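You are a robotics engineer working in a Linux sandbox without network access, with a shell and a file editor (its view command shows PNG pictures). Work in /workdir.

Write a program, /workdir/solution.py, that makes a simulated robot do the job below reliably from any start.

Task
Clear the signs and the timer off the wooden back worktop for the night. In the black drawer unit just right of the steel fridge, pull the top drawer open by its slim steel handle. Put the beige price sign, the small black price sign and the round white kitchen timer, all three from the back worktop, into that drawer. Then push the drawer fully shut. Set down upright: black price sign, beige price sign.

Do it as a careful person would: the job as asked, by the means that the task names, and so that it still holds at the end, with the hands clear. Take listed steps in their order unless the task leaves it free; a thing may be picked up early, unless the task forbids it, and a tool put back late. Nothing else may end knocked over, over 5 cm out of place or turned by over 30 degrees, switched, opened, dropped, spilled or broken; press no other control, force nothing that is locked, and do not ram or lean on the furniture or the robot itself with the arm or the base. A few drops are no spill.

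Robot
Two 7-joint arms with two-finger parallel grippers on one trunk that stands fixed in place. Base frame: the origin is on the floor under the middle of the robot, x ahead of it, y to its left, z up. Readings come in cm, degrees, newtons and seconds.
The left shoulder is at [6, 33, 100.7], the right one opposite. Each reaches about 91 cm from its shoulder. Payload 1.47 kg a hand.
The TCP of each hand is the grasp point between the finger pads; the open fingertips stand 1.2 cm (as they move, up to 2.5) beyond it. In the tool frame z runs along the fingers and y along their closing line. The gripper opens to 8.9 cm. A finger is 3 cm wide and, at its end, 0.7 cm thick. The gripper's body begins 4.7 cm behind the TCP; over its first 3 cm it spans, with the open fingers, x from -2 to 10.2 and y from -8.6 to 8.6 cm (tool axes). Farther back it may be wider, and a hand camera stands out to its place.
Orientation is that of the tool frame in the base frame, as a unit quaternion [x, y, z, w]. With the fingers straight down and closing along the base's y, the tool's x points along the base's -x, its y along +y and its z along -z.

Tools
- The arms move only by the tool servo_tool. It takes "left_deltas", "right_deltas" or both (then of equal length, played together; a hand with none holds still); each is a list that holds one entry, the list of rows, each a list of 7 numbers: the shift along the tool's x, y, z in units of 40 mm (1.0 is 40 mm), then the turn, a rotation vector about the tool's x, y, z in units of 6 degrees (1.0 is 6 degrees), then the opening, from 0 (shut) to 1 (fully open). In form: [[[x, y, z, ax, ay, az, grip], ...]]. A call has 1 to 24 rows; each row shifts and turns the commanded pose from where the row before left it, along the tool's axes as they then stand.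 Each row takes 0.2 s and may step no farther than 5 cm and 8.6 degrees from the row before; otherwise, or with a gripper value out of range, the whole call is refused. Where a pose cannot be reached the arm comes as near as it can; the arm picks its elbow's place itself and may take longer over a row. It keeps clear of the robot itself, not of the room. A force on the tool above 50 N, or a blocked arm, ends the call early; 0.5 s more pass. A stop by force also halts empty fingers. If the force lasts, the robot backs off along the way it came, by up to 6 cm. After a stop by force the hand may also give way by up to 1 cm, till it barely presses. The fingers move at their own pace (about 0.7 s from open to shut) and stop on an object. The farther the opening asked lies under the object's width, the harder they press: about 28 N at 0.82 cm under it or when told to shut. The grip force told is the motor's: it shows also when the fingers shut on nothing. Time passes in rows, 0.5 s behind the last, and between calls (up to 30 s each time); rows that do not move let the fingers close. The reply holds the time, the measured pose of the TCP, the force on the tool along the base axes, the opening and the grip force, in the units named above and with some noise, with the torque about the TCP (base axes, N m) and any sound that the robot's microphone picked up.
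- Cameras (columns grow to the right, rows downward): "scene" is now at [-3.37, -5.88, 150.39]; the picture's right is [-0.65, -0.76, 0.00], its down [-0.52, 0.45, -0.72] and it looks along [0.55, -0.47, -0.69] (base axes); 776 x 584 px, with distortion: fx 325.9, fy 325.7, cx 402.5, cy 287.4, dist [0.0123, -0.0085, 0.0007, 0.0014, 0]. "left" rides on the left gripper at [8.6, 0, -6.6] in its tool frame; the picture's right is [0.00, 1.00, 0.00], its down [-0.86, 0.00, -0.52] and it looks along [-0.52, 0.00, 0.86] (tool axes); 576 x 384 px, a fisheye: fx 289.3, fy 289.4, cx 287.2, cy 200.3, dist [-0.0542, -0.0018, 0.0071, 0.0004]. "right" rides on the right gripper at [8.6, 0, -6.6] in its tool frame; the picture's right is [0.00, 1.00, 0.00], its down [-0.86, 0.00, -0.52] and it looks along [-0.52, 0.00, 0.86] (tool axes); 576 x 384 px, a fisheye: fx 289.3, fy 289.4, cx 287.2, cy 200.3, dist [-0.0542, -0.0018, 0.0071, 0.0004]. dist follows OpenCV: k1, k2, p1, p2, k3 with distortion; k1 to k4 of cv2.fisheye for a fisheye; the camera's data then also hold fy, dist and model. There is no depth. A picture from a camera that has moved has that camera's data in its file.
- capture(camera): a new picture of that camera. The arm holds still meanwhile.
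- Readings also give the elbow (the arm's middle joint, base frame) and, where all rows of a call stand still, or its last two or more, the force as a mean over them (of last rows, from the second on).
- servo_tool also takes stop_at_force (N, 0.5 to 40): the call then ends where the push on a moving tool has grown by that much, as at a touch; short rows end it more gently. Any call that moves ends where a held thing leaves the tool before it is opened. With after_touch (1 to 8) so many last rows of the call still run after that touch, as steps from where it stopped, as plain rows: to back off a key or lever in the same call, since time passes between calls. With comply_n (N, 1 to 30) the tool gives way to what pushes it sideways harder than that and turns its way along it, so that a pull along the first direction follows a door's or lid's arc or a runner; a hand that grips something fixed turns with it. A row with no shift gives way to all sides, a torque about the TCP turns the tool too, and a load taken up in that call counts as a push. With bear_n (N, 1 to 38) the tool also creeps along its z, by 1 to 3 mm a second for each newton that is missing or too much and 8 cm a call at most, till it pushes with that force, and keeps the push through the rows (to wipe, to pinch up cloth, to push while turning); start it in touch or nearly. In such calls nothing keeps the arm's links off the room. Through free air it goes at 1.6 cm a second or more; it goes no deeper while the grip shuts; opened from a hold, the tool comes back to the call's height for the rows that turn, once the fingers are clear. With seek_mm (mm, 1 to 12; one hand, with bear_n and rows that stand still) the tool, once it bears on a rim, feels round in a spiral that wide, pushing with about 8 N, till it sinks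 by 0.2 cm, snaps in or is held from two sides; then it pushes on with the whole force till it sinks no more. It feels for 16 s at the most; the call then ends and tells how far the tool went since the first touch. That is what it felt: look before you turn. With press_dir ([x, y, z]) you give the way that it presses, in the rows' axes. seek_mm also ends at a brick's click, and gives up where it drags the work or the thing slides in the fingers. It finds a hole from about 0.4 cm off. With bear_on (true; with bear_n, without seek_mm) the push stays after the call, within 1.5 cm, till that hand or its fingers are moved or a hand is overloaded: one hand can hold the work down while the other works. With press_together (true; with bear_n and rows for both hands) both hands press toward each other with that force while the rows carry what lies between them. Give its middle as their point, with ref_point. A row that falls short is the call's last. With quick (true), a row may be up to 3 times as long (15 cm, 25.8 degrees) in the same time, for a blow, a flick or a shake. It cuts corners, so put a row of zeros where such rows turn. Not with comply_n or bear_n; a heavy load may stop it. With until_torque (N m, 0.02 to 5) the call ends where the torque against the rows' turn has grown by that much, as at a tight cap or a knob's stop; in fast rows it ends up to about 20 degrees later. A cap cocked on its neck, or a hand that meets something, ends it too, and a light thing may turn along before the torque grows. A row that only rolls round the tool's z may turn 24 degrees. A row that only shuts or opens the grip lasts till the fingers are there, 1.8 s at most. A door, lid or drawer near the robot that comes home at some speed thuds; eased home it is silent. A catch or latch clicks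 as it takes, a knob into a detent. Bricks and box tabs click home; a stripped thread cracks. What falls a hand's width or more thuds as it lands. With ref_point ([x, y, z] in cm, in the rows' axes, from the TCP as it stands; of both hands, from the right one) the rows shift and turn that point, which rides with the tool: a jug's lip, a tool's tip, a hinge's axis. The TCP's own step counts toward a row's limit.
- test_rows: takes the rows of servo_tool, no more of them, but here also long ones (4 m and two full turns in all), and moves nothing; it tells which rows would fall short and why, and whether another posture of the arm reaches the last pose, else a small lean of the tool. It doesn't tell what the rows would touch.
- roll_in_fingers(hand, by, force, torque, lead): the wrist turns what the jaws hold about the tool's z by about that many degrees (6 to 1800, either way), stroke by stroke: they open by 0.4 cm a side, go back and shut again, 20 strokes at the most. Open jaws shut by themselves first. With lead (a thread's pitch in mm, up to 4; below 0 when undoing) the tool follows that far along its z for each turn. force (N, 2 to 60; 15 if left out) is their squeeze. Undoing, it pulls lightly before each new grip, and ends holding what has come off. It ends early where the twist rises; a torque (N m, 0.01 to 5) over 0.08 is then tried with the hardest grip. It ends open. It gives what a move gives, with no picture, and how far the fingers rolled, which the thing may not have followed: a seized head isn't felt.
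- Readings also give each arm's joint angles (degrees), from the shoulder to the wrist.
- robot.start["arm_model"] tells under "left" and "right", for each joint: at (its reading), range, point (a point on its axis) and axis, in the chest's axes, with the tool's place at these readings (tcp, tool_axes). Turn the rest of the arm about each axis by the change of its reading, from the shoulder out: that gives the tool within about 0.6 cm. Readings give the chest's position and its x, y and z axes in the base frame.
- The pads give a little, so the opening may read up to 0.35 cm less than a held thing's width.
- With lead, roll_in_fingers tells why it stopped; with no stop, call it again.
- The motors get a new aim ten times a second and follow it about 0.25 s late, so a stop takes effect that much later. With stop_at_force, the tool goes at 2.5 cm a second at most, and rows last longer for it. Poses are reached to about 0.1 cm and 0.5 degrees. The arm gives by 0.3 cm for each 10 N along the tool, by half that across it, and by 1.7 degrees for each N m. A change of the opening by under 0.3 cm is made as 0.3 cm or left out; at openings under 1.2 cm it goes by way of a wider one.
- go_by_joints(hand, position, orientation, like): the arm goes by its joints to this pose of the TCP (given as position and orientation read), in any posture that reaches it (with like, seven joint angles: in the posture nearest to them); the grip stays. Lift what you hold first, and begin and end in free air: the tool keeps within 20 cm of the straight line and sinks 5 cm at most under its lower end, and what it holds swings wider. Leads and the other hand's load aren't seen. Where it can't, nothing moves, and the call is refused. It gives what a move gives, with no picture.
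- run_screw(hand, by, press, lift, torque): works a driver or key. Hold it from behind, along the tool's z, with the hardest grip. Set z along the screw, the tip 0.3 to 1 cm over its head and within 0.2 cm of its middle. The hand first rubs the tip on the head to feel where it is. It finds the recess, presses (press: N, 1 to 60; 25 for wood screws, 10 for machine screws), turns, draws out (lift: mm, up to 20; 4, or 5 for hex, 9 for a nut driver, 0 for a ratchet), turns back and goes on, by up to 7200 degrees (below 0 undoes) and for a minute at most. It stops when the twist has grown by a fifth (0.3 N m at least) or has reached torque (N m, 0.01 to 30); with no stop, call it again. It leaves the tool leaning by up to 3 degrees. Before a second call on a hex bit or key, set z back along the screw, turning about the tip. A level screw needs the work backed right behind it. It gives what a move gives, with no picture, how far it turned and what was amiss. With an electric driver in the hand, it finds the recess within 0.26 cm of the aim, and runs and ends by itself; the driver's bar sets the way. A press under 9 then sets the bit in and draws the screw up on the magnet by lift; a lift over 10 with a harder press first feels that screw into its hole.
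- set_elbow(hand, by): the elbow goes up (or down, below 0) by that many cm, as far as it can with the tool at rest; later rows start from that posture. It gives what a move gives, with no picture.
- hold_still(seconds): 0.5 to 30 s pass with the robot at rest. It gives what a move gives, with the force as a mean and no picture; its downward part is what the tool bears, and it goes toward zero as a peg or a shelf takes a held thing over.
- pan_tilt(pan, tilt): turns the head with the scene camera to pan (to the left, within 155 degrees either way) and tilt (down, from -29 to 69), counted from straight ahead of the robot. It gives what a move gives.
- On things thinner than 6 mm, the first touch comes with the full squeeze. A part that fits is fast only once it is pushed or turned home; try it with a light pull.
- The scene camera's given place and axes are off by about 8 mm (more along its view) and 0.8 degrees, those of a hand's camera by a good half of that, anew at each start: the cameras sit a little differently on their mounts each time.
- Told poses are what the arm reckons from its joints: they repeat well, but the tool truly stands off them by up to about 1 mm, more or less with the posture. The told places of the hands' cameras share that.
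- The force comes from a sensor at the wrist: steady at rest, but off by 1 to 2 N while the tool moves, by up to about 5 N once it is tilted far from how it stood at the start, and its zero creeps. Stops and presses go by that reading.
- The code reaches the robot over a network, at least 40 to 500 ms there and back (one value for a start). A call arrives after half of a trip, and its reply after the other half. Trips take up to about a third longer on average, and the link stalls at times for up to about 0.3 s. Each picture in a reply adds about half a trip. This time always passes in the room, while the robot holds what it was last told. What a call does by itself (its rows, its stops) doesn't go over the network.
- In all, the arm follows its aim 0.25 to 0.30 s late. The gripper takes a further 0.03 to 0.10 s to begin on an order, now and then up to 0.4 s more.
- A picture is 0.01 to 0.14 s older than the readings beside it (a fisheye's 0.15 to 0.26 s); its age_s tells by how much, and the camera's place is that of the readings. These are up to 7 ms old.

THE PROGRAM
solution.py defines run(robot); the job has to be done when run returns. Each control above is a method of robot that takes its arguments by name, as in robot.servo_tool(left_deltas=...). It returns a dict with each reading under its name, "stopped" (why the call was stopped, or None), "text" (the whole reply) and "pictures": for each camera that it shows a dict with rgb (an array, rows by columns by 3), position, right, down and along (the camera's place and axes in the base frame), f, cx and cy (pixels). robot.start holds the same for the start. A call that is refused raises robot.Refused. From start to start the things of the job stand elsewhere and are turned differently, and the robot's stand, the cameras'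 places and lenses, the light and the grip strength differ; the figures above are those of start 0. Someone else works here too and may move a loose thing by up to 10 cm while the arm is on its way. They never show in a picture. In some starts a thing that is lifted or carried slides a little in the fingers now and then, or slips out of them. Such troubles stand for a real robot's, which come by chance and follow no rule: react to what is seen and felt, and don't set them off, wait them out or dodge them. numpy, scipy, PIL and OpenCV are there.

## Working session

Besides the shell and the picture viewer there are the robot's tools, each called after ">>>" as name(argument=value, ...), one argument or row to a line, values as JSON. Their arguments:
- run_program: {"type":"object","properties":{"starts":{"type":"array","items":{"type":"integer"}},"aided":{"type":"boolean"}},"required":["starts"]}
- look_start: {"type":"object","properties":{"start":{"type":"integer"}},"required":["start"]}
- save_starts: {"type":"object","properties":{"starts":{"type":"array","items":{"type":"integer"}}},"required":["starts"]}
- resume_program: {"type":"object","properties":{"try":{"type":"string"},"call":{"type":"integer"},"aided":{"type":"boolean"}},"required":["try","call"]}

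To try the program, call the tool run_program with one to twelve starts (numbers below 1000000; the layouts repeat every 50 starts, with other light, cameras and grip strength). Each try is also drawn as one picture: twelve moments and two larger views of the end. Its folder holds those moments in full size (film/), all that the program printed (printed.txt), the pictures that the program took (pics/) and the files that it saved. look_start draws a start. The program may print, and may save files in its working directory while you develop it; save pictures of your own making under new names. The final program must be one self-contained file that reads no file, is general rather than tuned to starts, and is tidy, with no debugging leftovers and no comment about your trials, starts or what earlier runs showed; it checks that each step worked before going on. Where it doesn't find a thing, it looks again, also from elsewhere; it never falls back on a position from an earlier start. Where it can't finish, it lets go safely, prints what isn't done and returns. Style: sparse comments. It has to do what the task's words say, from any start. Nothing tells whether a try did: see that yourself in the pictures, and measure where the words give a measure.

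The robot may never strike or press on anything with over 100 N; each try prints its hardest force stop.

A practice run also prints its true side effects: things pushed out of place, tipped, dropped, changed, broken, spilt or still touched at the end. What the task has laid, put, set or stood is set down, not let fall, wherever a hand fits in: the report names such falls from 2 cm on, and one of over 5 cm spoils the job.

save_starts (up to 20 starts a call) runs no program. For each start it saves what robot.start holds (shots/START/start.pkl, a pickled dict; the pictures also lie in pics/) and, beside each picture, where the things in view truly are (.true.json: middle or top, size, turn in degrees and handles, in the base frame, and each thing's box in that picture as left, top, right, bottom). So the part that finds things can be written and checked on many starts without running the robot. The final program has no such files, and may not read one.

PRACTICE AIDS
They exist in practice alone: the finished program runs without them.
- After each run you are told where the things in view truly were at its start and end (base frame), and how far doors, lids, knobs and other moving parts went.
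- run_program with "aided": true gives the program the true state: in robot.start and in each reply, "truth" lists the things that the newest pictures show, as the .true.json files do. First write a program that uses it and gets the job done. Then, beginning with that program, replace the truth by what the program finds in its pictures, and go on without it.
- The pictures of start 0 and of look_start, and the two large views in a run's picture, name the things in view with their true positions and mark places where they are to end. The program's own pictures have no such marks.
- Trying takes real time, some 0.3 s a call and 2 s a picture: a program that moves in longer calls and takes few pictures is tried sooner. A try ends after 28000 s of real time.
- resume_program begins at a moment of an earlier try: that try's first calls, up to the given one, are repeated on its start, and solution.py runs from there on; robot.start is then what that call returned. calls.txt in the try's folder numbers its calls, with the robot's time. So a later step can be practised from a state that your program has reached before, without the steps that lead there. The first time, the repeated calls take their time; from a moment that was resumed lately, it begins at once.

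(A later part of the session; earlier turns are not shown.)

```bash
cd /workdir; sed -n 340,432p src/a_geom.py; sed -n 1,100p src/b_plan.py
```

```text
            step = J @ np.linalg.solve(np.swapaxes(J, 1, 2) @ J + damping, miss[..., None])
            q[todo] = np.clip(q[todo] + np.degrees(step[..., 0]), JOINT_LOW - 4, JOINT_HIGH + 4)
            todo = todo[error[todo] > 0.03]
        return q, (error < 0.1) & np.all((q > JOINT_LOW - 3) & (q < JOINT_HIGH + 3), 1)

    def follow(self, ways, q):
        """Joint paths along rows of poses, starting near q, and whether they hold."""
        q, good = self.solve(ways[:, 0], q, 35)
        path = [q]
        for i in range(1, ways.shape[1]):
            q = q.copy()
            q[good], reached = self.solve(ways[good, i], q[good])
            good[good] = reached
            good &= np.abs(q - path[-1]).max(1) < 35
            path.append(q)
        return np.stack(path, 1), good

    def balls(self, q, width):
        links = self.links(q)
        hand = gripper_balls(width)
        arm = apply(links[:, self.link], self.shape[:, None, :3])[:, :, 0]
        centres = np.concatenate([arm, apply(links[:, 7] @ self.zero, hand[:, :3])], 1)
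        return centres, np.concatenate([self.shape[:, 3] + ARM_MARGIN, hand[:, 3]])

    def gaps(self, q, width, solids, hand=True):
        """The distance from each solid and, last, from the arm itself."""
        centres, radii = self.balls(q, width)
        link = np.concatenate([self.link, np.full(len(radii) - len(self.link), 7)])
        moving = (link > 0) & (hand | (link < 7))
        gap = gaps(centres[:, moving], radii[moving], solids)
        big = (link < 7) | (radii > 2.9)
        i, j = np.nonzero((link[None] - link[:, None] >= 3) & (link > 4) & big & big[:, None])
        own = np.linalg.norm(centres[:, i] - centres[:, j], axis=2) - radii[i] - radii[j] + ARM_MARGIN
        gap[:, -1] = np.minimum(gap[:, -1], 4 * own.min(1))
        return gap

    def clearance(self, q, width, solids, hand=True):
        return self.gaps(q, width, solids, hand).min(1)

    def solids(self, q, width):
        centres, radii = self.balls(q, width)
        return [Solid((0, 0, 0, 0, -r, r), pose(c), r) for c, r in zip(centres[0], radii) if r > 0.9]


def joint_distance(a, b):
    return np.linalg.norm((a - b) * JOINT_LEVER, axis=-1)


def awkwardness(q):
    near_limit = np.maximum(12 - np.minimum(q - JOINT_LOW, JOINT_HIGH - q), 0)
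    return (np.abs(q[..., 2]) + np.abs(q[..., 4])) / 90 + near_limit.sum(-1) / 8


def tightness(gap):
    return np.where(gap < 0, np.inf, 1.5 * np.maximum(1.6 - gap, 0) ** 2)


def route(start, goal, free, rng, rounds=16):
    """A short chain of straight joint moves on which free(q) holds, or None."""
    def open_between(a, b):
        passable = np.ones(len(a), bool)
        for spacing in (25.0, 7.0, 1.8):
            edges = np.nonzero(passable)[0]
            if len(edges):
                counts = np.ceil(joint_distance(a[edges], b[edges]) / spacing).astype(int) + 1
                edge = np.repeat(edges, counts)
                part = np.concatenate([np.arange(1, n + 1) / n for n in counts])[:, None]
                passable[edge[~free(a[edge] + part * (b[edge] - a[edge]))]] = False
        return passable

    def length(chain):
        return joint_distance(np.array(chain[1:]), np.array(chain[:-1])).sum()

    if open_between(start[None], goal[None])[0]:
        return [start, goal]
    trees = [[start]], [[goal]]
    for attempt in range(rounds):
        side = attempt % 2
        own, other = (np.array([chain[-1] for chain in trees[k]]) for k in (side, 1 - side))
        parent = rng.integers(len(own), size=150) * (rng.random(150) < 0.6)
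        noise = rng.normal(size=(150, 7)) * 18 * rng.uniform(0.2, 1.2 + 0.15 * attempt, (150, 1))
        new = own[parent] + rng.uniform(0, 0.6, (150, 7)) * (other[0] - own[parent]) + noise
        new = np.clip(new, JOINT_LOW, JOINT_HIGH)
        keep = np.nonzero(free(new))[0][:50]
        keep = keep[open_between(own[parent[keep]], new[keep])]
        grown = [trees[side][parent[k]] + [new[k]] for k in keep]
        trees[side].extend(grown)
        nearest = joint_distance(new[keep, None], other).argmin(1)
        i, j = np.unique([np.tile(np.arange(len(keep)), 2), np.append(nearest, 0 * nearest)], axis=1)
        chains = [grown[i[k]] + trees[1 - side][j[k]][::-1] for k in np.nonzero(open_between(new[keep[i]], other[j]))[0]]
        if chains:
            return min(chains, key=length)[::1 - 2 * side]
    return None


Grasp = namedtuple('Grasp', 'hand way path opening closing spans seat hold cost')
Carry = namedtuple('Carry', 'way end cost')
Touch = namedtuple('Touch', 'hand way path cost')
# How far its crest has sunk, in foot depths, when a fallen sign tips onto its foot.
SINK = {ON_BACK: 0.3, ON_FACE: 0.72}
RIGHTING_FORCE = {ON_BACK: 9, ON_FACE: 4}


def placed(p):
    """Poses from rows of x, y, z, yaw, rock and roll."""
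    p = np.asarray(p, float)
    return pose(p[..., :3]) @ turn('z', p[..., 3]) @ turn('x', p[..., 4]) @ turn('y', p[..., 5])


def placement(T):
    return np.concatenate([T[:3, 3], Rotation.from_matrix(T[:3, :3]).as_euler('ZXY', degrees=True)])


def sweep(keys, counts):
    legs = [np.linspace(a, b, n + 1, axis=1)[:, 1:] for a, b, n in zip(keys, keys[1:], counts)]
    return np.concatenate([keys[0][:, None]] + legs, 1)


def cheapest(cost, count):
    order = np.argsort(cost, kind='stable')[:count]
    return order[np.isfinite(cost[order])]


def postures(arm, ways, opening, solids, seeds=5):
    """Joint paths along the ways: the way that each follows, the paths, their costs."""
    index = np.nonzero(arm.within_reach(ways).all(1))[0]
    if not len(index):
        return index, np.zeros((0, ways.shape[1], 7)), np.zeros(0)
    q = arm.seeds(ways[index, 0], 3 * seeds)[:, ::3].reshape(-1, 7)
    index = np.repeat(index, seeds)
    path, good = arm.follow(ways[index], q)
    return index[good], path[good], path_cost(arm, path[good], opening, solids)


def path_cost(arm, path, opening, solids):
    gap = arm.clearance(path.reshape(-1, 7), opening, solids, hand=False)
    return tightness(gap.reshape(path.shape[:2]).min(1)) + awkwardness(path).max(1)


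def sign_pinches(name, T, twists, rocks, arm):
    """Pinches on the plate's faces: the sign's and the tool's poses and the opening, stage by stage.

    Where the arm cannot line up with the plate, the closing fingers twist the sign
    on the worktop or rock it over the edge of its foot, and the hand goes with it.
    """
    width, length, depth, lean = STANDS[name]
    along, down, slant, flip, twist, rock = grid(
        np.linspace(-1, 1, 5) * (width / 2 - 1), np.linspace(0.3, 0.38 * length, 4), np.arange(-75, 76, 12.5), (0, 180), twists, rocks)
    on_plate = shift(along, 0, length - down) @ turn('y', 180 + slant) @ turn('z', flip)
    x, z = grid(np.linspace(-1.2, 1.2, 5), np.linspace(-1.0, 2.2, 5))
    pad = apply(on_plate, stack(x, 0, z))
    cover = ((np.abs(pad[..., 0]) < width / 2) & (pad[..., 2] < length)).mean(1)
    hold = turn('x', -lean) @ on_plate
    part, heel = np.linspace(0, 1, 7)[:, None], depth * (rock < 0)
    stages = T @ shift(along, 1) @ turn('z', part * twist) @ shift(-along, heel - 1)
    stages = np.swapaxes(stages @ turn('x', part * rock) @ shift(y=-heel), 0, 1)
    off_middle = np.abs(along) / width * 2
    cost = (slant / 78) ** 2 + 0.6 * off_middle ** 2 + 2 * np.maximum(0.75 - cover, 0) + 0.8 * (down.max() - down)
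    cost += np.hypot(twist, rock) / 7 + (twist / 22) ** 2 * off_middle
    keep = (cover > 0.55) & arm.within_reach(stages[:, -1] @ hold)
    stages, hold, cost, along = stages[keep], hold[keep], cost[keep], along[keep]

    plates = stages @ turn('x', -lean)
    edge = (plates @ shift(along, 0, length)[:, None])[..., :3, 3]
    tools = pose(edge - edge[:, -1:]) @ (stages[:, -1] @ hold)[:, None]
    plates = inverse(tools) @ plates
    x, z = grid((-1.9, 0, 1.9), np.arange(-3.0, 2.6, 0.5))
    normal, origin = plates[..., None, :3, 1], plates[..., None, :3, 3]
    y = ((normal * (origin - stack(x, 0, z))).sum(-1)) / normal[..., 1]
    hit = (stack(x, y, z) - origin) @ plates[..., :3, :3]
    between = (np.abs(hit[..., 0]) < width / 2 + 0.3) & (hit[..., 2] < length + 0.3)
    low, high = np.where(between, y, 9).min(-1), np.where(between, y, -9).max(-1)
    cost[(high < low).any(1)] = np.inf
    return stages, tools @ shift(y=(low + high) / 2), high - low + 0.6, cost


def timer_pinches(T):
    heading, slant, back, height = grid(np.arange(0, 360, 10), np.arange(-100, 101, 10), (0, 0.6, 1.2), (2.3, 2.8, 3.3))
    tools = T @ shift(z=height) @ turn('z', heading) @ turn('y', 180 + slant) @ shift(z=-back)
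    cost = (slant / 78) ** 2 + 0.5 * back + 0.5 * np.abs(height - 2.8)
    tools = np.repeat(tools[:, None], 3, 1)
    return np.broadcast_to(T, tools.shape), tools, np.full(tools.shape[:2], 7.0), cost


def grasps(arm, hand, name, pinches, room, bases, others):
    """The pinches that the arm can make, each with its way in from free air."""
    stages, tools, spans, cost = pinches
    if not len(cost):
        return []
    T, walls, solids = stages[0, 0], room + others, room + bases + others
    normal = (T @ turn('x', -STANDS[name][3]))[:3, 1] if name in STANDS else np.zeros(3)
    up = unit(-BELOW - normal[2] * normal)
    cost = cost + (angle_between(tools[:, 0, :3, 2], -up) / 78) ** 2
```

```bash
cd /workdir; cat src/c_vision.py src/d_body.py
```

```text
DIRECTIONS = 16
CELL = 4
SPACING = 1.2
# Views of the counter: target, heading, pitch, distance.
SURVEY = [((0, 0, 78), 0, 35, 36), ((14, 18, 93), -20, 45, 38), ((26, 12, 93), 10, 65, 36), ((18, 8, 93), 40, 35, 40),
          ((18, -8, 93), -35, 35, 40), ((18, -22, 93), 15, 40, 38), ((20, -26, 93), -55, 42, 36)]
# A sign's card: half its width, the heights of its lower edge, its upper edge and its headline.
CARDS = {BEIGE: (6.0, 0.1, 8.3, 6.7), BLACK: (3.7, 0.3, 5.7, 3.3)}
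# The evidence that a thing needs to count as found.
CONVINCING = {BEIGE: 170, BLACK: 115, TIMER: 130, MUG: 200, JUG: 170}
# Radius and height along the side; arcs, counted from the viewer; radius and height along the handle.
ROUND_THINGS = {
    TIMER: ([(3.0, 0.2), (3.2, 3.5), (3.1, 5.2)], [(3.0, 0.1, -80, 80), (3.1, 3.5, -70, 70), (2.8, 5.8, 100, 260)], []),
    MUG: ([(3.7, 0.5), (3.9, 9.2)], [(3.7, 0.3, -80, 80), (3.8, 9.5, 0, 360)], [(4.2, 8.5), (6.3, 8.3), (7.5, 6.5), (7.2, 4), (4.2, 1.7)]),
    JUG: ([(3.1, 0.3), (3.7, 3.5), (3.3, 7), (2.8, 8.3), (2.9, 10)], [(3.0, 0.4, -70, 70), (2.9, 10.1, 0, 360)], [(3.2, 9), (5.5, 9), (6.8, 7), (6.3, 4.5), (4, 2.8)]),
}


def find_edges(rgb):
    """For each direction, the thin, sharp edges that run that way; soft shadows and highlights are left out."""
    logs = np.log(rgb.astype(np.float32) + 24)
    grey = logs.mean(2, keepdims=True)
    channels = np.concatenate([grey, cv2.GaussianBlur(logs - grey, (0, 0), 0.7)], 2)
    y, x = np.mgrid[-6:7, -6:7]
    strengths, edges = [], []
    for angle in np.arange(DIRECTIONS) * np.pi / DIRECTIONS:
        c, s = np.cos(angle), np.sin(angle)
        along, across = x * c + y * s, y * c - x * s
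        kernel = across * np.exp(-across ** 2 / 1.8 - along ** 2 / 16)
        strength = np.sqrt(cv2.transform(cv2.filter2D(channels, -1, 2 * kernel / np.abs(kernel).sum()) ** 2, np.ones((1, 4))))
        far, near, other_near, other_far = (
            cv2.warpAffine(strength, np.array([(1, 0, -s * d), (0, 1, c * d)]), grey.shape[1::-1]) for d in (-3, -1, 1, 3))
        grain = cv2.medianBlur(np.minimum(strength * 2000, 255).astype(np.uint8), 29) / 2000
        ridge = strength - 1.1 * np.minimum(far, other_far)
        edges.append((strength >= np.maximum(near, other_near)) & (ridge > 0.004 + 2.2 * np.minimum(grain, 0.04)))
        strengths.append(strength)
    return np.array(edges) & (np.array(strengths) > 0.75 * np.max(strengths, 0))


class Picture:
    """The edges that a camera sees, and how far it sees before the robot or the furniture is in the way."""

    def __init__(self, data, mount):
        axes = np.transpose([data['right'], data['down'], data['along']])
        self.camera = pose(data['position'], Rotation.from_matrix(axes).as_matrix())
        self.mount = mount
        self.rgb, self.f, self.middle = data['rgb'], data['f'], np.array([data['cx'], data['cy']])
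        self.size = np.array(self.rgb.shape[1::-1])
        self.misses = np.array([cv2.distanceTransform((~edges).astype(np.uint8), cv2.DIST_L2, 3) * 4
                                for edges in find_edges(self.rgb)]).clip(0, 255).astype(np.uint8)
        angle, k = np.arccos(np.linspace(0, 1 - 1e-9, 4097)), data['dist']
        if data['model'] == 'fisheye':
            radius = angle * np.polyval([k[3], k[2], k[1], k[0], 1], angle ** 2)
        else:
            tangent = np.tan(np.minimum(angle, 1.1))
            radius = tangent * np.polyval([k[4], k[1], k[0], 1], tangent ** 2)
        self.scale = (self.f * np.where(angle < 1.1, radius / np.sin(angle), 9)).astype(np.float32)
        cells = np.stack(np.meshgrid(*(np.arange(0, n, CELL) + CELL / 2 for n in self.size)), -1) - self.middle
        lean = np.interp(np.linalg.norm(cells, axis=2) / self.f, radius[angle < 1.1][::-1], angle[angle < 1.1][::-1])
        self.rays = np.dstack([unit(cells) * np.sin(lean)[..., None], np.cos(lean)]) @ self.camera[:3, :3].T
        self.depth = np.where(lean < 1.06, np.inf, 0)
        self.depth[[0, -1]] = self.depth[:, [0, -1]] = 0

    def hide_behind_balls(self, centres, radii):
        for centre, r in zip(apply(inverse(self.mount), centres) - self.camera[:3, 3], radii):
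            if centre @ centre > (r + 1) ** 2:
                along = self.rays @ centre
                self.depth = np.minimum(self.depth, np.where(along > np.sqrt(centre @ centre - r * r), along - r, np.inf))

    def without(self, solids, grown=0.0, behind=2.5):
        """The same picture, blind to what lies this far behind the solids."""
        picture = copy.copy(self)
        for solid in solids:
            view = inverse(solid.frame) @ self.mount
            faces = np.multiply.outer((-1, 1), solid.half + (solid.rim, solid.rim, 0) + grown) - (view @ self.camera)[:3, 3]
            ends = faces[:, None, None] / (self.rays @ view[:3, :3].T + 1e-9)
            near, far = ends.min(0).max(-1), ends.max(0).min(-1)
            picture.depth = np.minimum(picture.depth, np.where((0 < near) & (near < far), near + behind, np.inf))
        return picture

    def seen_from(self, poses):
        """The camera's place in each of these frames."""
        return apply(inverse(poses), (self.mount @ self.camera)[None, :3, 3])[:, 0]

    def project(self, poses, points):
        """Columns, rows and distances of the points of things at these poses."""
        view = (inverse(self.mount @ self.camera) @ poses).astype(np.float32)
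        x, y, z = (view[:, i, :3] @ points.T.astype(np.float32) + view[:, i, 3:] for i in range(3))
        distance = np.sqrt(x * x + y * y + z * z)
        scale = self.scale[(np.maximum(z, 0) / distance * 4096).astype(np.int32)] / distance
        return x * scale + np.float32(self.middle[0]), y * scale + np.float32(self.middle[1]), distance

    def support(self, poses, outline, tolerance):
        """How much of the outline is in view, and how much of that lies on edges, within the tolerance."""
        (u, u2), (v, v2), (distance, _) = (np.split(a, 2, 1) for a in self.project(poses, np.concatenate(outline.swapaxes(0, 1))))
        du, dv = u2 - u, v2 - v
        u, v = (np.clip((a + b + 1) / 2, 0, n - 1).astype(np.int32) for a, b, n in zip((u, v), (u2, v2), self.size))
        direction = np.rint(np.arctan2(dv, du) * (DIRECTIONS / np.pi)).astype(np.int32) % DIRECTIONS
        seen = np.sqrt(du * du + dv * dv) * (distance < self.depth[v // CELL, u // CELL])
        spread = (4 * tolerance * self.f / distance) ** 2 + 16
        match = np.exp(-0.5 * self.misses[direction, v, u].astype(np.float32) ** 2 / spread)
        return seen, match


def dashes(points, length):
    """The line through the points, cut into short pieces."""
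    pieces = []
        cuts = np.linspace(a, b, 1 + max(1, round(np.linalg.norm(np.subtract(a, b)) / length)))
        pieces.append(np.stack([cuts[:-1], cuts[1:]], 1))
    return np.concatenate(pieces)


def arc(radius, z, start=0, end=360, length=1.0):
    angle = np.radians(np.linspace(start, end, 1 + round(np.radians(end - start) * radius / length)))
    return dashes(stack(radius * np.cos(angle), radius * np.sin(angle), z), 2 * length)


class Outline:
    """Edges to look for, and the share of them that a wrong place matches by chance."""

    def __init__(self, pieces, chance=0.32):
        self.edges, self.chance = np.concatenate(pieces), chance

    def fit(self, picture, poses, tolerance):
        """Pixels of the outline in view, and how many of them lie on edges."""
        seen, match = picture.support(poses, self.edges, tolerance)
        return seen.sum(1), (seen * match).sum(1)

    def evidence(self, pictures, poses, tolerance):
        total = np.zeros(len(poses))
        for part in np.array_split(np.arange(len(poses)), 1 + len(poses) * len(self.edges) // 50000):
            for picture in pictures:
                seen, matched = self.fit(picture, poses[part], tolerance)
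                total[part] += matched ** 2 / (seen + 1) - self.chance ** 2 * seen
        return total

    def share(self, pictures, T, tolerance):
        seen, matched = np.sum([self.fit(picture, T[None], tolerance) for picture in pictures], 0)[:, 0]
        return matched / (seen + 1)

    def lacking(self, picture, T, pixels, share):
        """Whether so many pixels should be in view at this pose, but less than this share is there."""
        seen, matched = self.fit(picture, shift(*grid(*[np.linspace(-0.5, 0.5, 5)] * 2)) @ T, 0.12)
        return seen.min() > pixels and (matched / seen).max() < share


class RoundOutline(Outline):
    """A round body, which looks alike from all sides, perhaps with a handle."""

    def __init__(self, side, arcs, handle):
        super().__init__([dashes([(0, sign * r, z) for r, z in side], 1.0) for sign in (-1, 1)] + [arc(*a) for a in arcs])
        self.handle = handle and Outline([dashes([(r, 0, z) for r, z in handle], 1.0)])

    def fit(self, picture, poses, tolerance):
        x, y, _ = picture.seen_from(poses).T
        body = super().fit(picture, poses @ turn('z', np.degrees(np.arctan2(y, x))), tolerance)
        return np.add(body, self.handle.fit(picture, poses, tolerance)) if self.handle else body


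class CardOutline(Outline):
    """A sign's card, with a headline on its front; an edge that runs on past the corners belongs to something else."""

    def __init__(self, name):
        half, low, high, headline = CARDS[name]
        self.plate = turn('x', -STANDS[name][3])
        corners = stack((-half, half, half, -half), 0, (low, low, high, high))
        lines = list(zip(corners, np.roll(corners, -1, 0))) + [stack((-0.75 * half, 0.75 * half), 0, headline)]
        cuts = (np.append(np.arange(8), (-2.7, -1.7, 8.7, 9.7))[:, None] + (0, 1)) / 8
        super().__init__([apply(self.plate, a + cuts[..., None] * (b - a)) for a, b in lines])
        self.top = Outline([dashes(apply(self.plate, corners[2:]), 0.7)])

    def fit(self, picture, poses, tolerance):
        seen, match = (a.reshape(len(poses), 5, -1) for a in picture.support(poses, self.edges, tolerance))
        matched = seen * match
        runs_on = matched[..., 8:].sum(2) / (seen[..., 8:].sum(2) + 3)
        facing = -unit(picture.seen_from(poses @ self.plate))[:, 1]
        weight = np.column_stack([np.ones((len(poses), 4)), facing > 0.1]) * np.minimum(0.4 + 2 * np.abs(facing), 1)[:, None]
        return (seen[..., :8].sum(2) * weight).sum(1), (matched[..., :8].sum(2) * (1 - runs_on) * weight).sum(1)


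def handle_edges(out, height):
    bar = [[(-out + 0.4 * side, y, height + 0.4 * side) for y in (-10, 10)] for side in (-1, 1)]
    posts = [[(x - out, y, height) for x in (1, 4)] for y in (-8.5, -7.5, 7.5, 8.5)]
    return [dashes(line, 2) for line in bar + posts]


def counter_edges():
    lines = [[(0, -76.5, z), (0, 90, z)] for z in (88, WORKTOP)]
    lines += [[(4, y, 16), (4, y, 85)] for y in (-75.8, -24.2, 24.4)]
    lines += [[(2, 84, 5), (2, 84, 84), (2, 27, 84), (2, 27, 4), (2, 84, 4)], [(4, -75, 15), (4, 24, 15)],
              [(4.7, -37.9, 135), (4.7, -37.9, 93), (58, -37.9, 93), (58, -37.6, 135)], [(1.3, -37.8, 103), (1.3, -37.8, 135)],
              [(7, 90, 98.2), (7, 43.8, 98.2), (30, 43.8, 98.2)], [(61, -37, WORKTOP), (61, 22, WORKTOP)]]
    return [dashes(line, 4) for line in lines] + [e for k in (1, 2, 3) for e in handle_edges(0, HANDLE_HEIGHT - 14.6 * k)]


def finger_edges():
    pad = OPEN / 2
    edge = dashes([(-1.42, pad, -1.9), (-1.42, pad, 1.2), (1.46, pad, 1.2), (1.5, 5.16, 1.2), (1.5, 5.3, -1.7)], 0.4)
    screw = apply(shift(1.5, 5.47, -3.3) @ turn('y', 90), arc(0.48, 0, length=0.35))
    return [part * (1, side, 1) for part in (edge, screw) for side in (-1, 1)]


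OUTLINES = {**{name: CardOutline(name) for name in CARDS}, **{name: RoundOutline(*ROUND_THINGS[name]) for name in ROUND_THINGS}}
COUNTER, FINGERS = Outline(counter_edges(), 0.5), Outline(finger_edges())
HANDLE = Outline(handle_edges(0, HANDLE_HEIGHT))


def search(score, rows, step, tolerance, finest, count=160):
    """The best of the rows after climbing from the good ones in ever finer steps, and its score."""
    step = np.array(step, float)
    moves = stack(*grid(*[(0, -1, 1) if s else (0,) for s in step]))
    values = score(rows, tolerance)
    for _ in range(8):
        order = np.argsort(-values)
        unlike = np.unique(np.round(rows[order] / np.where(step, 1.5 * step, 1)), axis=0, return_index=True)[1]
        rows = rows[order[np.sort(unlike)[:count]]]
        step, tolerance, count = 0.6 * step, max(0.7 * tolerance, finest), max(count // 2, 3)
        trials = rows[:, None] + moves * step
        values = score(trials.reshape(-1, len(step)), tolerance).reshape(len(rows), -1)
        rows, values = trials[np.arange(len(rows)), values.argmax(1)], values.max(1)
    return rows[values.argmax()], values.max()


def camera_offset(picture, tool):
    """How far a hand camera sits off its told place, judged by where it sees the open fingers."""
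    def score(rows, tolerance):
        poses = pose(-rows @ (picture.mount @ picture.camera)[:3, :3].T) @ tool
        return FINGERS.evidence([picture], poses, tolerance) - 12 * (rows ** 2).sum(1)

    return search(score, stack(*grid(*[np.linspace(-1.5, 1.5, 11)] * 3)), (0.3, 0.3, 0.3), 0.15, 0.02, 60)[0]


def fit_counter(pictures, rows, step, tolerance, finest):
    """The pose of the pictures' frame in the counter's, and the share of the counter's edges that this explains."""
    row, _ = search(lambda r, t: COUNTER.evidence(pictures, inverse(level(r)), t), rows, step, tolerance, finest)
    return level(row), COUNTER.share(pictures, inverse(level(row)), 1.0)


def locate(name, pictures, places, attitude):
    """The evidence for the pose near one of the places, rows of x, y and z, that fits the pictures best, and that pose."""
    lying = resting(name, attitude)
    lying = shift(*-middle(name, lying)[:2]) @ lying
    turns = {BEIGE: 40, BLACK: 30, TIMER: 1 if attitude == UPRIGHT else 16}.get(name, 8)
    index, yaw = grid(np.arange(len(places)), np.arange(turns) * 360 / turns)
    rows, allowed = stack(places[index, 0], places[index, 1], yaw, places[index, 2]), cKDTree(places)

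    def score(rows, tolerance):
        evidence = OUTLINES[name].evidence(pictures, level(rows, rows[:, 3]) @ lying, tolerance)
        return np.where(allowed.query(rows[:, [0, 1, 3]])[0] < 0.8 * SPACING, evidence, -np.inf)

    row, value = search(score, rows, (SPACING, SPACING, 360 / turns % 360, 0), 0.5, 0.15, 200)
    return value, level(row, row[3]) @ lying


class Body:
    """The robot, seen from the counter's frame."""

    def __init__(self, robot):
        self.robot, self.reading = robot, robot.start
        self.arms = {hand: Arm(robot.start, hand) for hand in HANDS}
        self.opening = dict.fromkeys(HANDS, OPEN)
        self.rng = np.random.default_rng(1)
        self.set_mount(np.eye(4))

    def set_mount(self, mount):
        self.mount = mount
        for arm in self.arms.values():
            arm.mount = mount

    def tool(self, hand):
        R = Rotation.from_quat(self.reading[hand + '_orientation']).as_matrix()
        return self.mount @ pose(self.reading[hand + '_position'], R)

    def joints(self, hand):
        return np.array(self.reading[hand + '_joint angles'], float)

    def width(self, hand):
        return self.reading[hand + '_grip_width']

    def force(self, hand):
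        return self.mount[:3, :3] @ self.reading[hand + '_wrist_force']

    def servo(self, hand, rows, **options):
        """Rows of shift, turn and opening; False if something stopped the arm."""
        self.opening[hand] = rows[-1][6]
        rows = np.array(rows) / (4, 4, 4, 6, 6, 6, OPEN)
        self.reading = self.robot.servo_tool(**{hand + '_deltas': [rows.tolist()]}, **options)
        return not self.reading['stopped']

    def move(self, hand, way, step=2.5, openings=None, **options):
        """Along straight lines through the poses; False if something stopped the arm."""
        rows, now, opening = [], self.tool(hand), self.opening[hand]
        way = np.reshape(way, (-1, 4, 4))
        for target, wanted in zip(way, [opening] * len(way) if openings is None else openings):
            distance, angle = apart(now, target)
            count = max(1, int(np.ceil(max(distance / step, angle / 6.5) - 0.01)))
            spin = rotation_vector(inverse(now) @ target) / count
            R, each = now[:3, :3], (target - now)[:3, 3] / count
            for between in np.linspace(opening, wanted, count + 1)[1:]:
                rows.append([*(each @ R), *spin, between])
                R = R @ Rotation.from_rotvec(spin, degrees=True).as_matrix()
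            now, opening = target, wanted
        parts = np.array_split(np.array(rows), int(np.ceil(len(rows) / 24)))
        return all(self.servo(hand, part, **options) for part in parts)

    def arrived(self, hand, T):
        distance, angle = apart(self.tool(hand), T)
        return distance < 1.0 and angle < 5

    def grip(self, hand, opening):
        self.servo(hand, [[0] * 6 + [opening]])
        return self.width(hand)

    def bearing(self, hand, direction, force, zero):
        """Options that keep the tool pushing that way with this force over the sensor's zero."""
        return {'bear_n': force + max(-float(zero @ direction), 0),
                'press_dir': (np.array(direction) @ self.tool(hand)[:3, :3]).tolist()}

    def press(self, hand, direction, force, seconds, zero=np.zeros(3)):
        """Creep that way till the tool bears with this force; gives the push."""
        rows = [[0] * 6 + [self.opening[hand]]] * round(seconds * 5)
        self.servo(hand, rows, **self.bearing(hand, direction, force, zero))
        return (zero - self.force(hand)) @ direction

    def travel(self, hand, goal, solids):
        """By the joints through free air; False if no way is found."""
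        for _ in range(3):
            chain = self.joint_route(hand, goal, solids)
            if not chain:
                return False
            if all(self.swing(hand, a, b) for a, b in zip(chain, chain[1:])):
                return True
        return False

    def joint_route(self, hand, goal, solids):
        arm, opening = self.arms[hand], self.opening[hand]
        ends = np.array([self.joints(hand), goal])
        at_ends = arm.gaps(ends, opening, solids)

        def free(q):
            needed = (at_ends - 0.3 + 0.05 * margin * joint_distance(q[:, None], ends)[..., None]).min(1)
            return np.all(arm.gaps(q, opening, solids) > np.minimum(needed, margin), 1)

        for margin in (2.4, 1.0, 0.2):
            chain = at_ends[1].min() > -0.3 and route(*ends, free, self.rng)
            if chain:
                return chain
        return None

    def swing(self, hand, a, b):
        """One straight move of the joints, in parts that the robot takes as asked; False if the arm does not get there."""
        arm, q = self.arms[hand], np.linspace(a, b, 15)
        tools = inverse(self.mount) @ arm.tool(q)
        places, heights = tools[:, :3, 3], apply(arm.links(q)[:, 1:], arm.points[:, None])[..., 0, 2]
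        bulge = np.linalg.norm(places - np.linspace(places[0], places[-1], 15), axis=1).max()
        low = places[[0, -1], 2].min()
        sag = (heights[0] - heights).max() + low - places[0, 2]
        if bulge < 13 and places[:, 2].min() > low - 3 and sag < 5 and np.abs(a - b).max() < 150:
            try:
                self.reading = self.robot.go_by_joints(
                    hand=hand, position=places[-1].tolist(), like=b.tolist(),
                    orientation=Rotation.from_matrix(tools[-1, :3, :3]).as_quat().tolist())
                wanted, got = arm.balls(np.array([b, self.joints(hand)]), 0)[0]
                return not self.reading['stopped'] and np.abs(wanted - got).max() < 4
            except self.robot.Refused:
                if joint_distance(a, b) < 25:
                    return self.move(hand, self.mount @ tools[2::3])
        return self.swing(hand, a, (a + b) / 2) and self.swing(hand, (a + b) / 2, b)
```

```bash
cd /workdir; cat src/e_watch.py
```

```text
class Room:
    """What stands where, and the arms' ways through it."""

    def __init__(self, robot):
        self.body = Body(robot)
        self.arms = self.body.arms
        self.things = {}
        self.unsure = True
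        self.out = self.widest = 0.0
        self.rests = {}
        self.parked = set()

    def fixtures(self):
        return [Solid(r) for r in FURNITURE] + [Solid(r, self.body.mount) for r in [PLATE] + MAST]

    def room(self, hand):
        other = OTHER[hand]
        q = self.body.joints(other) if other in self.parked else self.rests[other]
        return self.fixtures() + self.arms[other].solids(q, OPEN)

    def others(self, name=None):
        return [s for key, T in self.things.items() if key != name for s in thing_solids(key, T)]

    def counter(self):
        """While a thing is not accounted for, the whole worktop counts as taken."""
        return supports(self.out) + drawer_solids(self.out) + self.others() + [Solid(CLUTTER)] * self.unsure

    def screens(self):
        """The furniture that may hide a thing from view."""
        return [Solid(r) for r in ON_WORKTOP + [WORKTOP_SLAB]] + drawer_solids(self.out)[:4]

    def set_out(self, out):
        for name, T in self.things.items():
            if in_drawer(T):
                self.things[name] = shift(self.out - out) @ T
        self.out = out

    def plan_rests(self):
        x, y = grid(np.linspace(PLATE[0], PLATE[1], 16), np.linspace(PLATE[2], PLATE[3], 47))
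        plate = apply(self.body.mount, stack(x, y, 0))
        self.widest = min(38.0, 2.0 - plate[np.abs(plate[:, 1]) < 26, 0].max(initial=-99))
        solids = self.fixtures() + supports(self.widest) + drawer_solids(self.widest) + [Solid(CLUTTER)]
        self.rests = {hand: rest_posture(self.arms[hand], self.arms[OTHER[hand]], solids) for hand in HANDS}

    def travel(self, hand, q):
        other = OTHER[hand]
        arm = self.arms[other].solids(self.body.joints(other), self.body.opening[other])
        return self.body.travel(hand, q, self.fixtures() + arm + self.counter())

    def park(self, hand):
        if hand not in self.parked and self.travel(hand, self.rests[hand]):
            self.parked.add(hand)
        return hand in self.parked

    def go(self, hand, q, opening):
        """Put the other arm to rest and this one into the posture; False if no way leads there."""
        if not (self.park(OTHER[hand]) or self.park(hand) and self.park(OTHER[hand])):
            raise Failure('the idle arm finds no way to its rest')
        self.parked.discard(hand)
        if opening < self.body.opening[hand] - 0.1:
            self.body.grip(hand, opening)
        if not self.travel(hand, q):
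            return False
        if opening > self.body.opening[hand] + 0.1:
            self.body.grip(hand, opening)
        return True


class Watcher(Room):
    """Keeps the room up to date from the cameras."""

    def __init__(self, robot):
        super().__init__(robot)
        self.offsets = {hand: [] for hand in HANDS}

    def picture(self, camera, data=None):
        body = self.body
        picture = Picture(data or body.robot.capture(camera=camera)['pictures'][camera], body.mount)
        if camera in HANDS:
            offsets = self.offsets[camera]
            if len(offsets) < 5 and body.width(camera) > OPEN - 0.15:
                offsets.append(camera_offset(picture, body.tool(camera)))
            picture.camera = picture.camera @ pose(np.median(offsets or [np.zeros(3)], 0))
        for hand, arm in self.arms.items():
            centres, radii = arm.balls(body.joints(hand), OPEN)
            gripper, count = gripper_balls(body.width(hand)), len(arm.link)
            centres = np.vstack([centres[0, :count], apply(body.tool(hand), gripper[:, :3])])
            picture.hide_behind_balls(centres, np.append(radii[:count] - 1, gripper[:, 3] - 0.2))
        return picture

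    def look(self, target, distance, wish):
        """A list of one picture of the target, or of none if no camera gets there."""
        rooms = {hand: self.room(hand) + self.counter() for hand in HANDS}
        now = {hand: self.body.joints(hand) for hand in HANDS}
        for hand, q in plan_views(self.arms, target, distance, wish, rooms, now):
            if self.go(hand, q, OPEN):
                return [self.picture(hand)]
        return []

    def look_along(self, target, heading, pitch, distance):
        wanted = (turn('z', heading) @ turn('y', pitch))[:3, 0]
        return self.look(target, distance, lambda directions: (angle_between(directions, wanted) / 15) ** 2)

    def look_round(self, swing):
        inside = [((-self.out / 2, y, 80), -4 * y, 65, 34) for y in (-10, 10)] + [((4, 0, 78), -swing / 2, 35, 32)]
        views = SURVEY + inside if self.out > 15 else SURVEY
        return [picture for target, heading, pitch, distance in views
                for picture in self.look_along(target, heading + swing, pitch, distance)]

    def look_closely(self, name, former):
        """From where the thing is in plain view, and from another side than before."""
        T, solids = self.things[name], self.screens() + self.others(name)
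        target, points = middle(name, T), apply(T, thing_balls(name)[::3, :3])

        def wish(directions):
            sight = points - np.arange(2, 22, 1.2)[:, None, None, None] * directions[:, None]
            hidden = gaps(sight.reshape(-1, 1, 3), np.array([0.3]), solids).min(1).reshape(sight.shape[:3]).min(0) < 0
            cost = 12 * hidden.mean(1) + (angle_between(directions, BELOW) / 25 - 1.6) ** 2
            for picture in former:
                cost += np.maximum(45 - angle_between(directions, -unit(picture.seen_from(pose(target)[None])[0])), 0) / 4
            if name in STANDS:
                cost += 12 * np.maximum(0.55 - np.abs(directions @ (T @ OUTLINES[name].plate)[:3, 1]), 0)
            return cost

        return self.look(target, 24, wish)

    def masked(self, picture, name):
        """The picture without what the furniture and the other things hide."""
        return picture.without(self.screens()).without(self.others(name), 0.3, -99)

    def sight(self, name, pictures, attitudes, centre=np.zeros(3), radius=np.inf):
        """For each attitude the evidence and the pose that fit best, the best of them first."""
        places = np.vstack([stack(*grid(np.arange(2.4, 50, SPACING), np.arange(-37, 41, SPACING)), WORKTOP),
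                            stack(*grid(np.arange(8.4 - self.out, 14, SPACING), np.arange(-19, 20, SPACING)), DRAWER_FLOOR)])
        room = gaps(places[:, None] + (0, 0, 3), np.zeros(1), self.screens() + self.others(name)).min(1)
        places = places[(room > 1.4) & (np.linalg.norm((places - centre)[:, :2], axis=1) < radius)]
        bare = places[Solid(TOWEL).distance(places) > 0.1]
        if not len(bare):
            return [(0, self.things[name])]
        pictures = [self.masked(picture, name) for picture in pictures]
        return sorted((locate(name, pictures, places if a == UPRIGHT else bare, a) for a in attitudes), key=lambda s: -s[0])

    def find_counter(self):
        pictures = [self.picture(camera, data) for camera, data in self.body.robot.start['pictures'].items()]
        rows = stack(*grid(np.arange(-85, -25, 5), np.arange(-60, 71, 5), np.arange(-90, 91, 3)))
        for pan, needed in ((None, 0.69), (0, 0.69), (-50, 0.69), (50, 0.6)):
            if pan is not None:
                self.body.robot.pan_tilt(pan=pan, tilt=35)
                pictures.append(self.picture('scene'))
            mount, share = fit_counter(pictures, rows, (5, 5, 3), 3.0, 1.0)
            if share > needed:
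                return self.body.set_mount(mount)
        raise Failure('the counter is not in sight')

    def survey(self):
        """Find the counter, then settle its place and find what stands on it from closer by."""
        self.find_counter()
        self.plan_rests()
        pictures = self.look_round(0)
        rows = stack(*grid(*[np.linspace(-3, 3, 5)] * 2, np.linspace(-2, 2, 5)))
        correction, share = fit_counter([p.without([Solid(WORKTOP_SLAB)]) for p in pictures], rows, (1.5, 1.5, 1), 1.5, 0.25)
        if share < 0.55:
            raise Failure('the counter is not where it seemed to be')
        self.body.set_mount(correction @ self.body.mount)
        self.plan_rests()
        for picture in pictures:
            picture.mount = self.body.mount
        self.measure_drawer(pictures)
        evidence = {}
        for name in (MUG, JUG, TIMER, BEIGE, BLACK):
            evidence[name], self.things[name] = self.sight(name, pictures, [UPRIGHT])[0]
        for name in evidence:
            if evidence[name] < 1.2 * CONVINCING[name]:
                self.find(name)
        self.unsure = False

    def measure_drawer(self, pictures=()):
        outs = np.arange(-1, 44, 0.1)
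        for heading, pitch in ((0, 55), (-35, 45), (35, 45)):
            pictures = list(pictures) or self.look_along((-self.out, 0, HANDLE_HEIGHT), heading, pitch, 30)
            evidence = HANDLE.evidence([p.without([Solid(WORKTOP_SLAB)]) for p in pictures], shift(-outs), 0.15)
            if evidence.max() > 120:
                return self.set_out(max(outs[evidence.argmax()], 0))
            pictures = ()
        raise Failure("the drawer's handle is not in sight")

    def confirm(self, name):
        """Look at the thing's place till pictures from several sides agree on it; gives them, or none."""
        guess, pictures = self.things[name], []
        for count in range(1, 5):
            pictures += self.look_closely(name, pictures)
            (evidence, T), *rivals = self.sight(name, pictures, ATTITUDES[name], middle(name, guess), 15)
            if attitude_of(name, T)[0] == ON_FACE and T[:3, 0] @ guess[:3, 0] < 0:
                T = turned_round(name, T)
            if evidence > 0.3 * CONVINCING[name] * count:
                self.things[name] = T
            clear = count == 4 or all(evidence > 1.4 * rival for rival, _ in rivals)
            if count > 1 and clear and evidence > CONVINCING[name] * (0.6 + 0.2 * count):
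                return pictures
        return []

    def find(self, name):
        """Confirm the thing's place; failing that, look all over for it."""
        unsure, pictures = self.unsure, self.confirm(name)
        for swing in (-25, 25):
            if not pictures:
                self.unsure = True
                _, self.things[name] = self.sight(name, self.look_round(swing), ATTITUDES[name])[0]
                pictures = self.confirm(name)
        self.unsure = unsure
        return pictures

    def strays(self, picture, name):
        """The other things that the picture does not show where they were."""
        return {other for other, T in self.things.items()
                if other != name and OUTLINES[other].lacking(self.masked(picture, other), T, 170, 0.25)}

    def look_at(self, name):
        pictures = self.find(name)
        if not pictures:
            raise Failure(f'the {name} is not to be found')
        for other in sorted(set.union(*(self.strays(picture, name) for picture in pictures))):
            self.find(other)

    def undisturbed(self, name, hand):
        """Whether the hand that is about to take the thing sees everything still in its place."""
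        picture = self.picture(hand)
        outline, pixels, share = (OUTLINES[name].top, 25, 0.78) if name in STANDS else (OUTLINES[name], 100, 0.33)
        return not (outline.lacking(self.masked(picture, name), self.things[name], pixels, share) or self.strays(picture, name))
```

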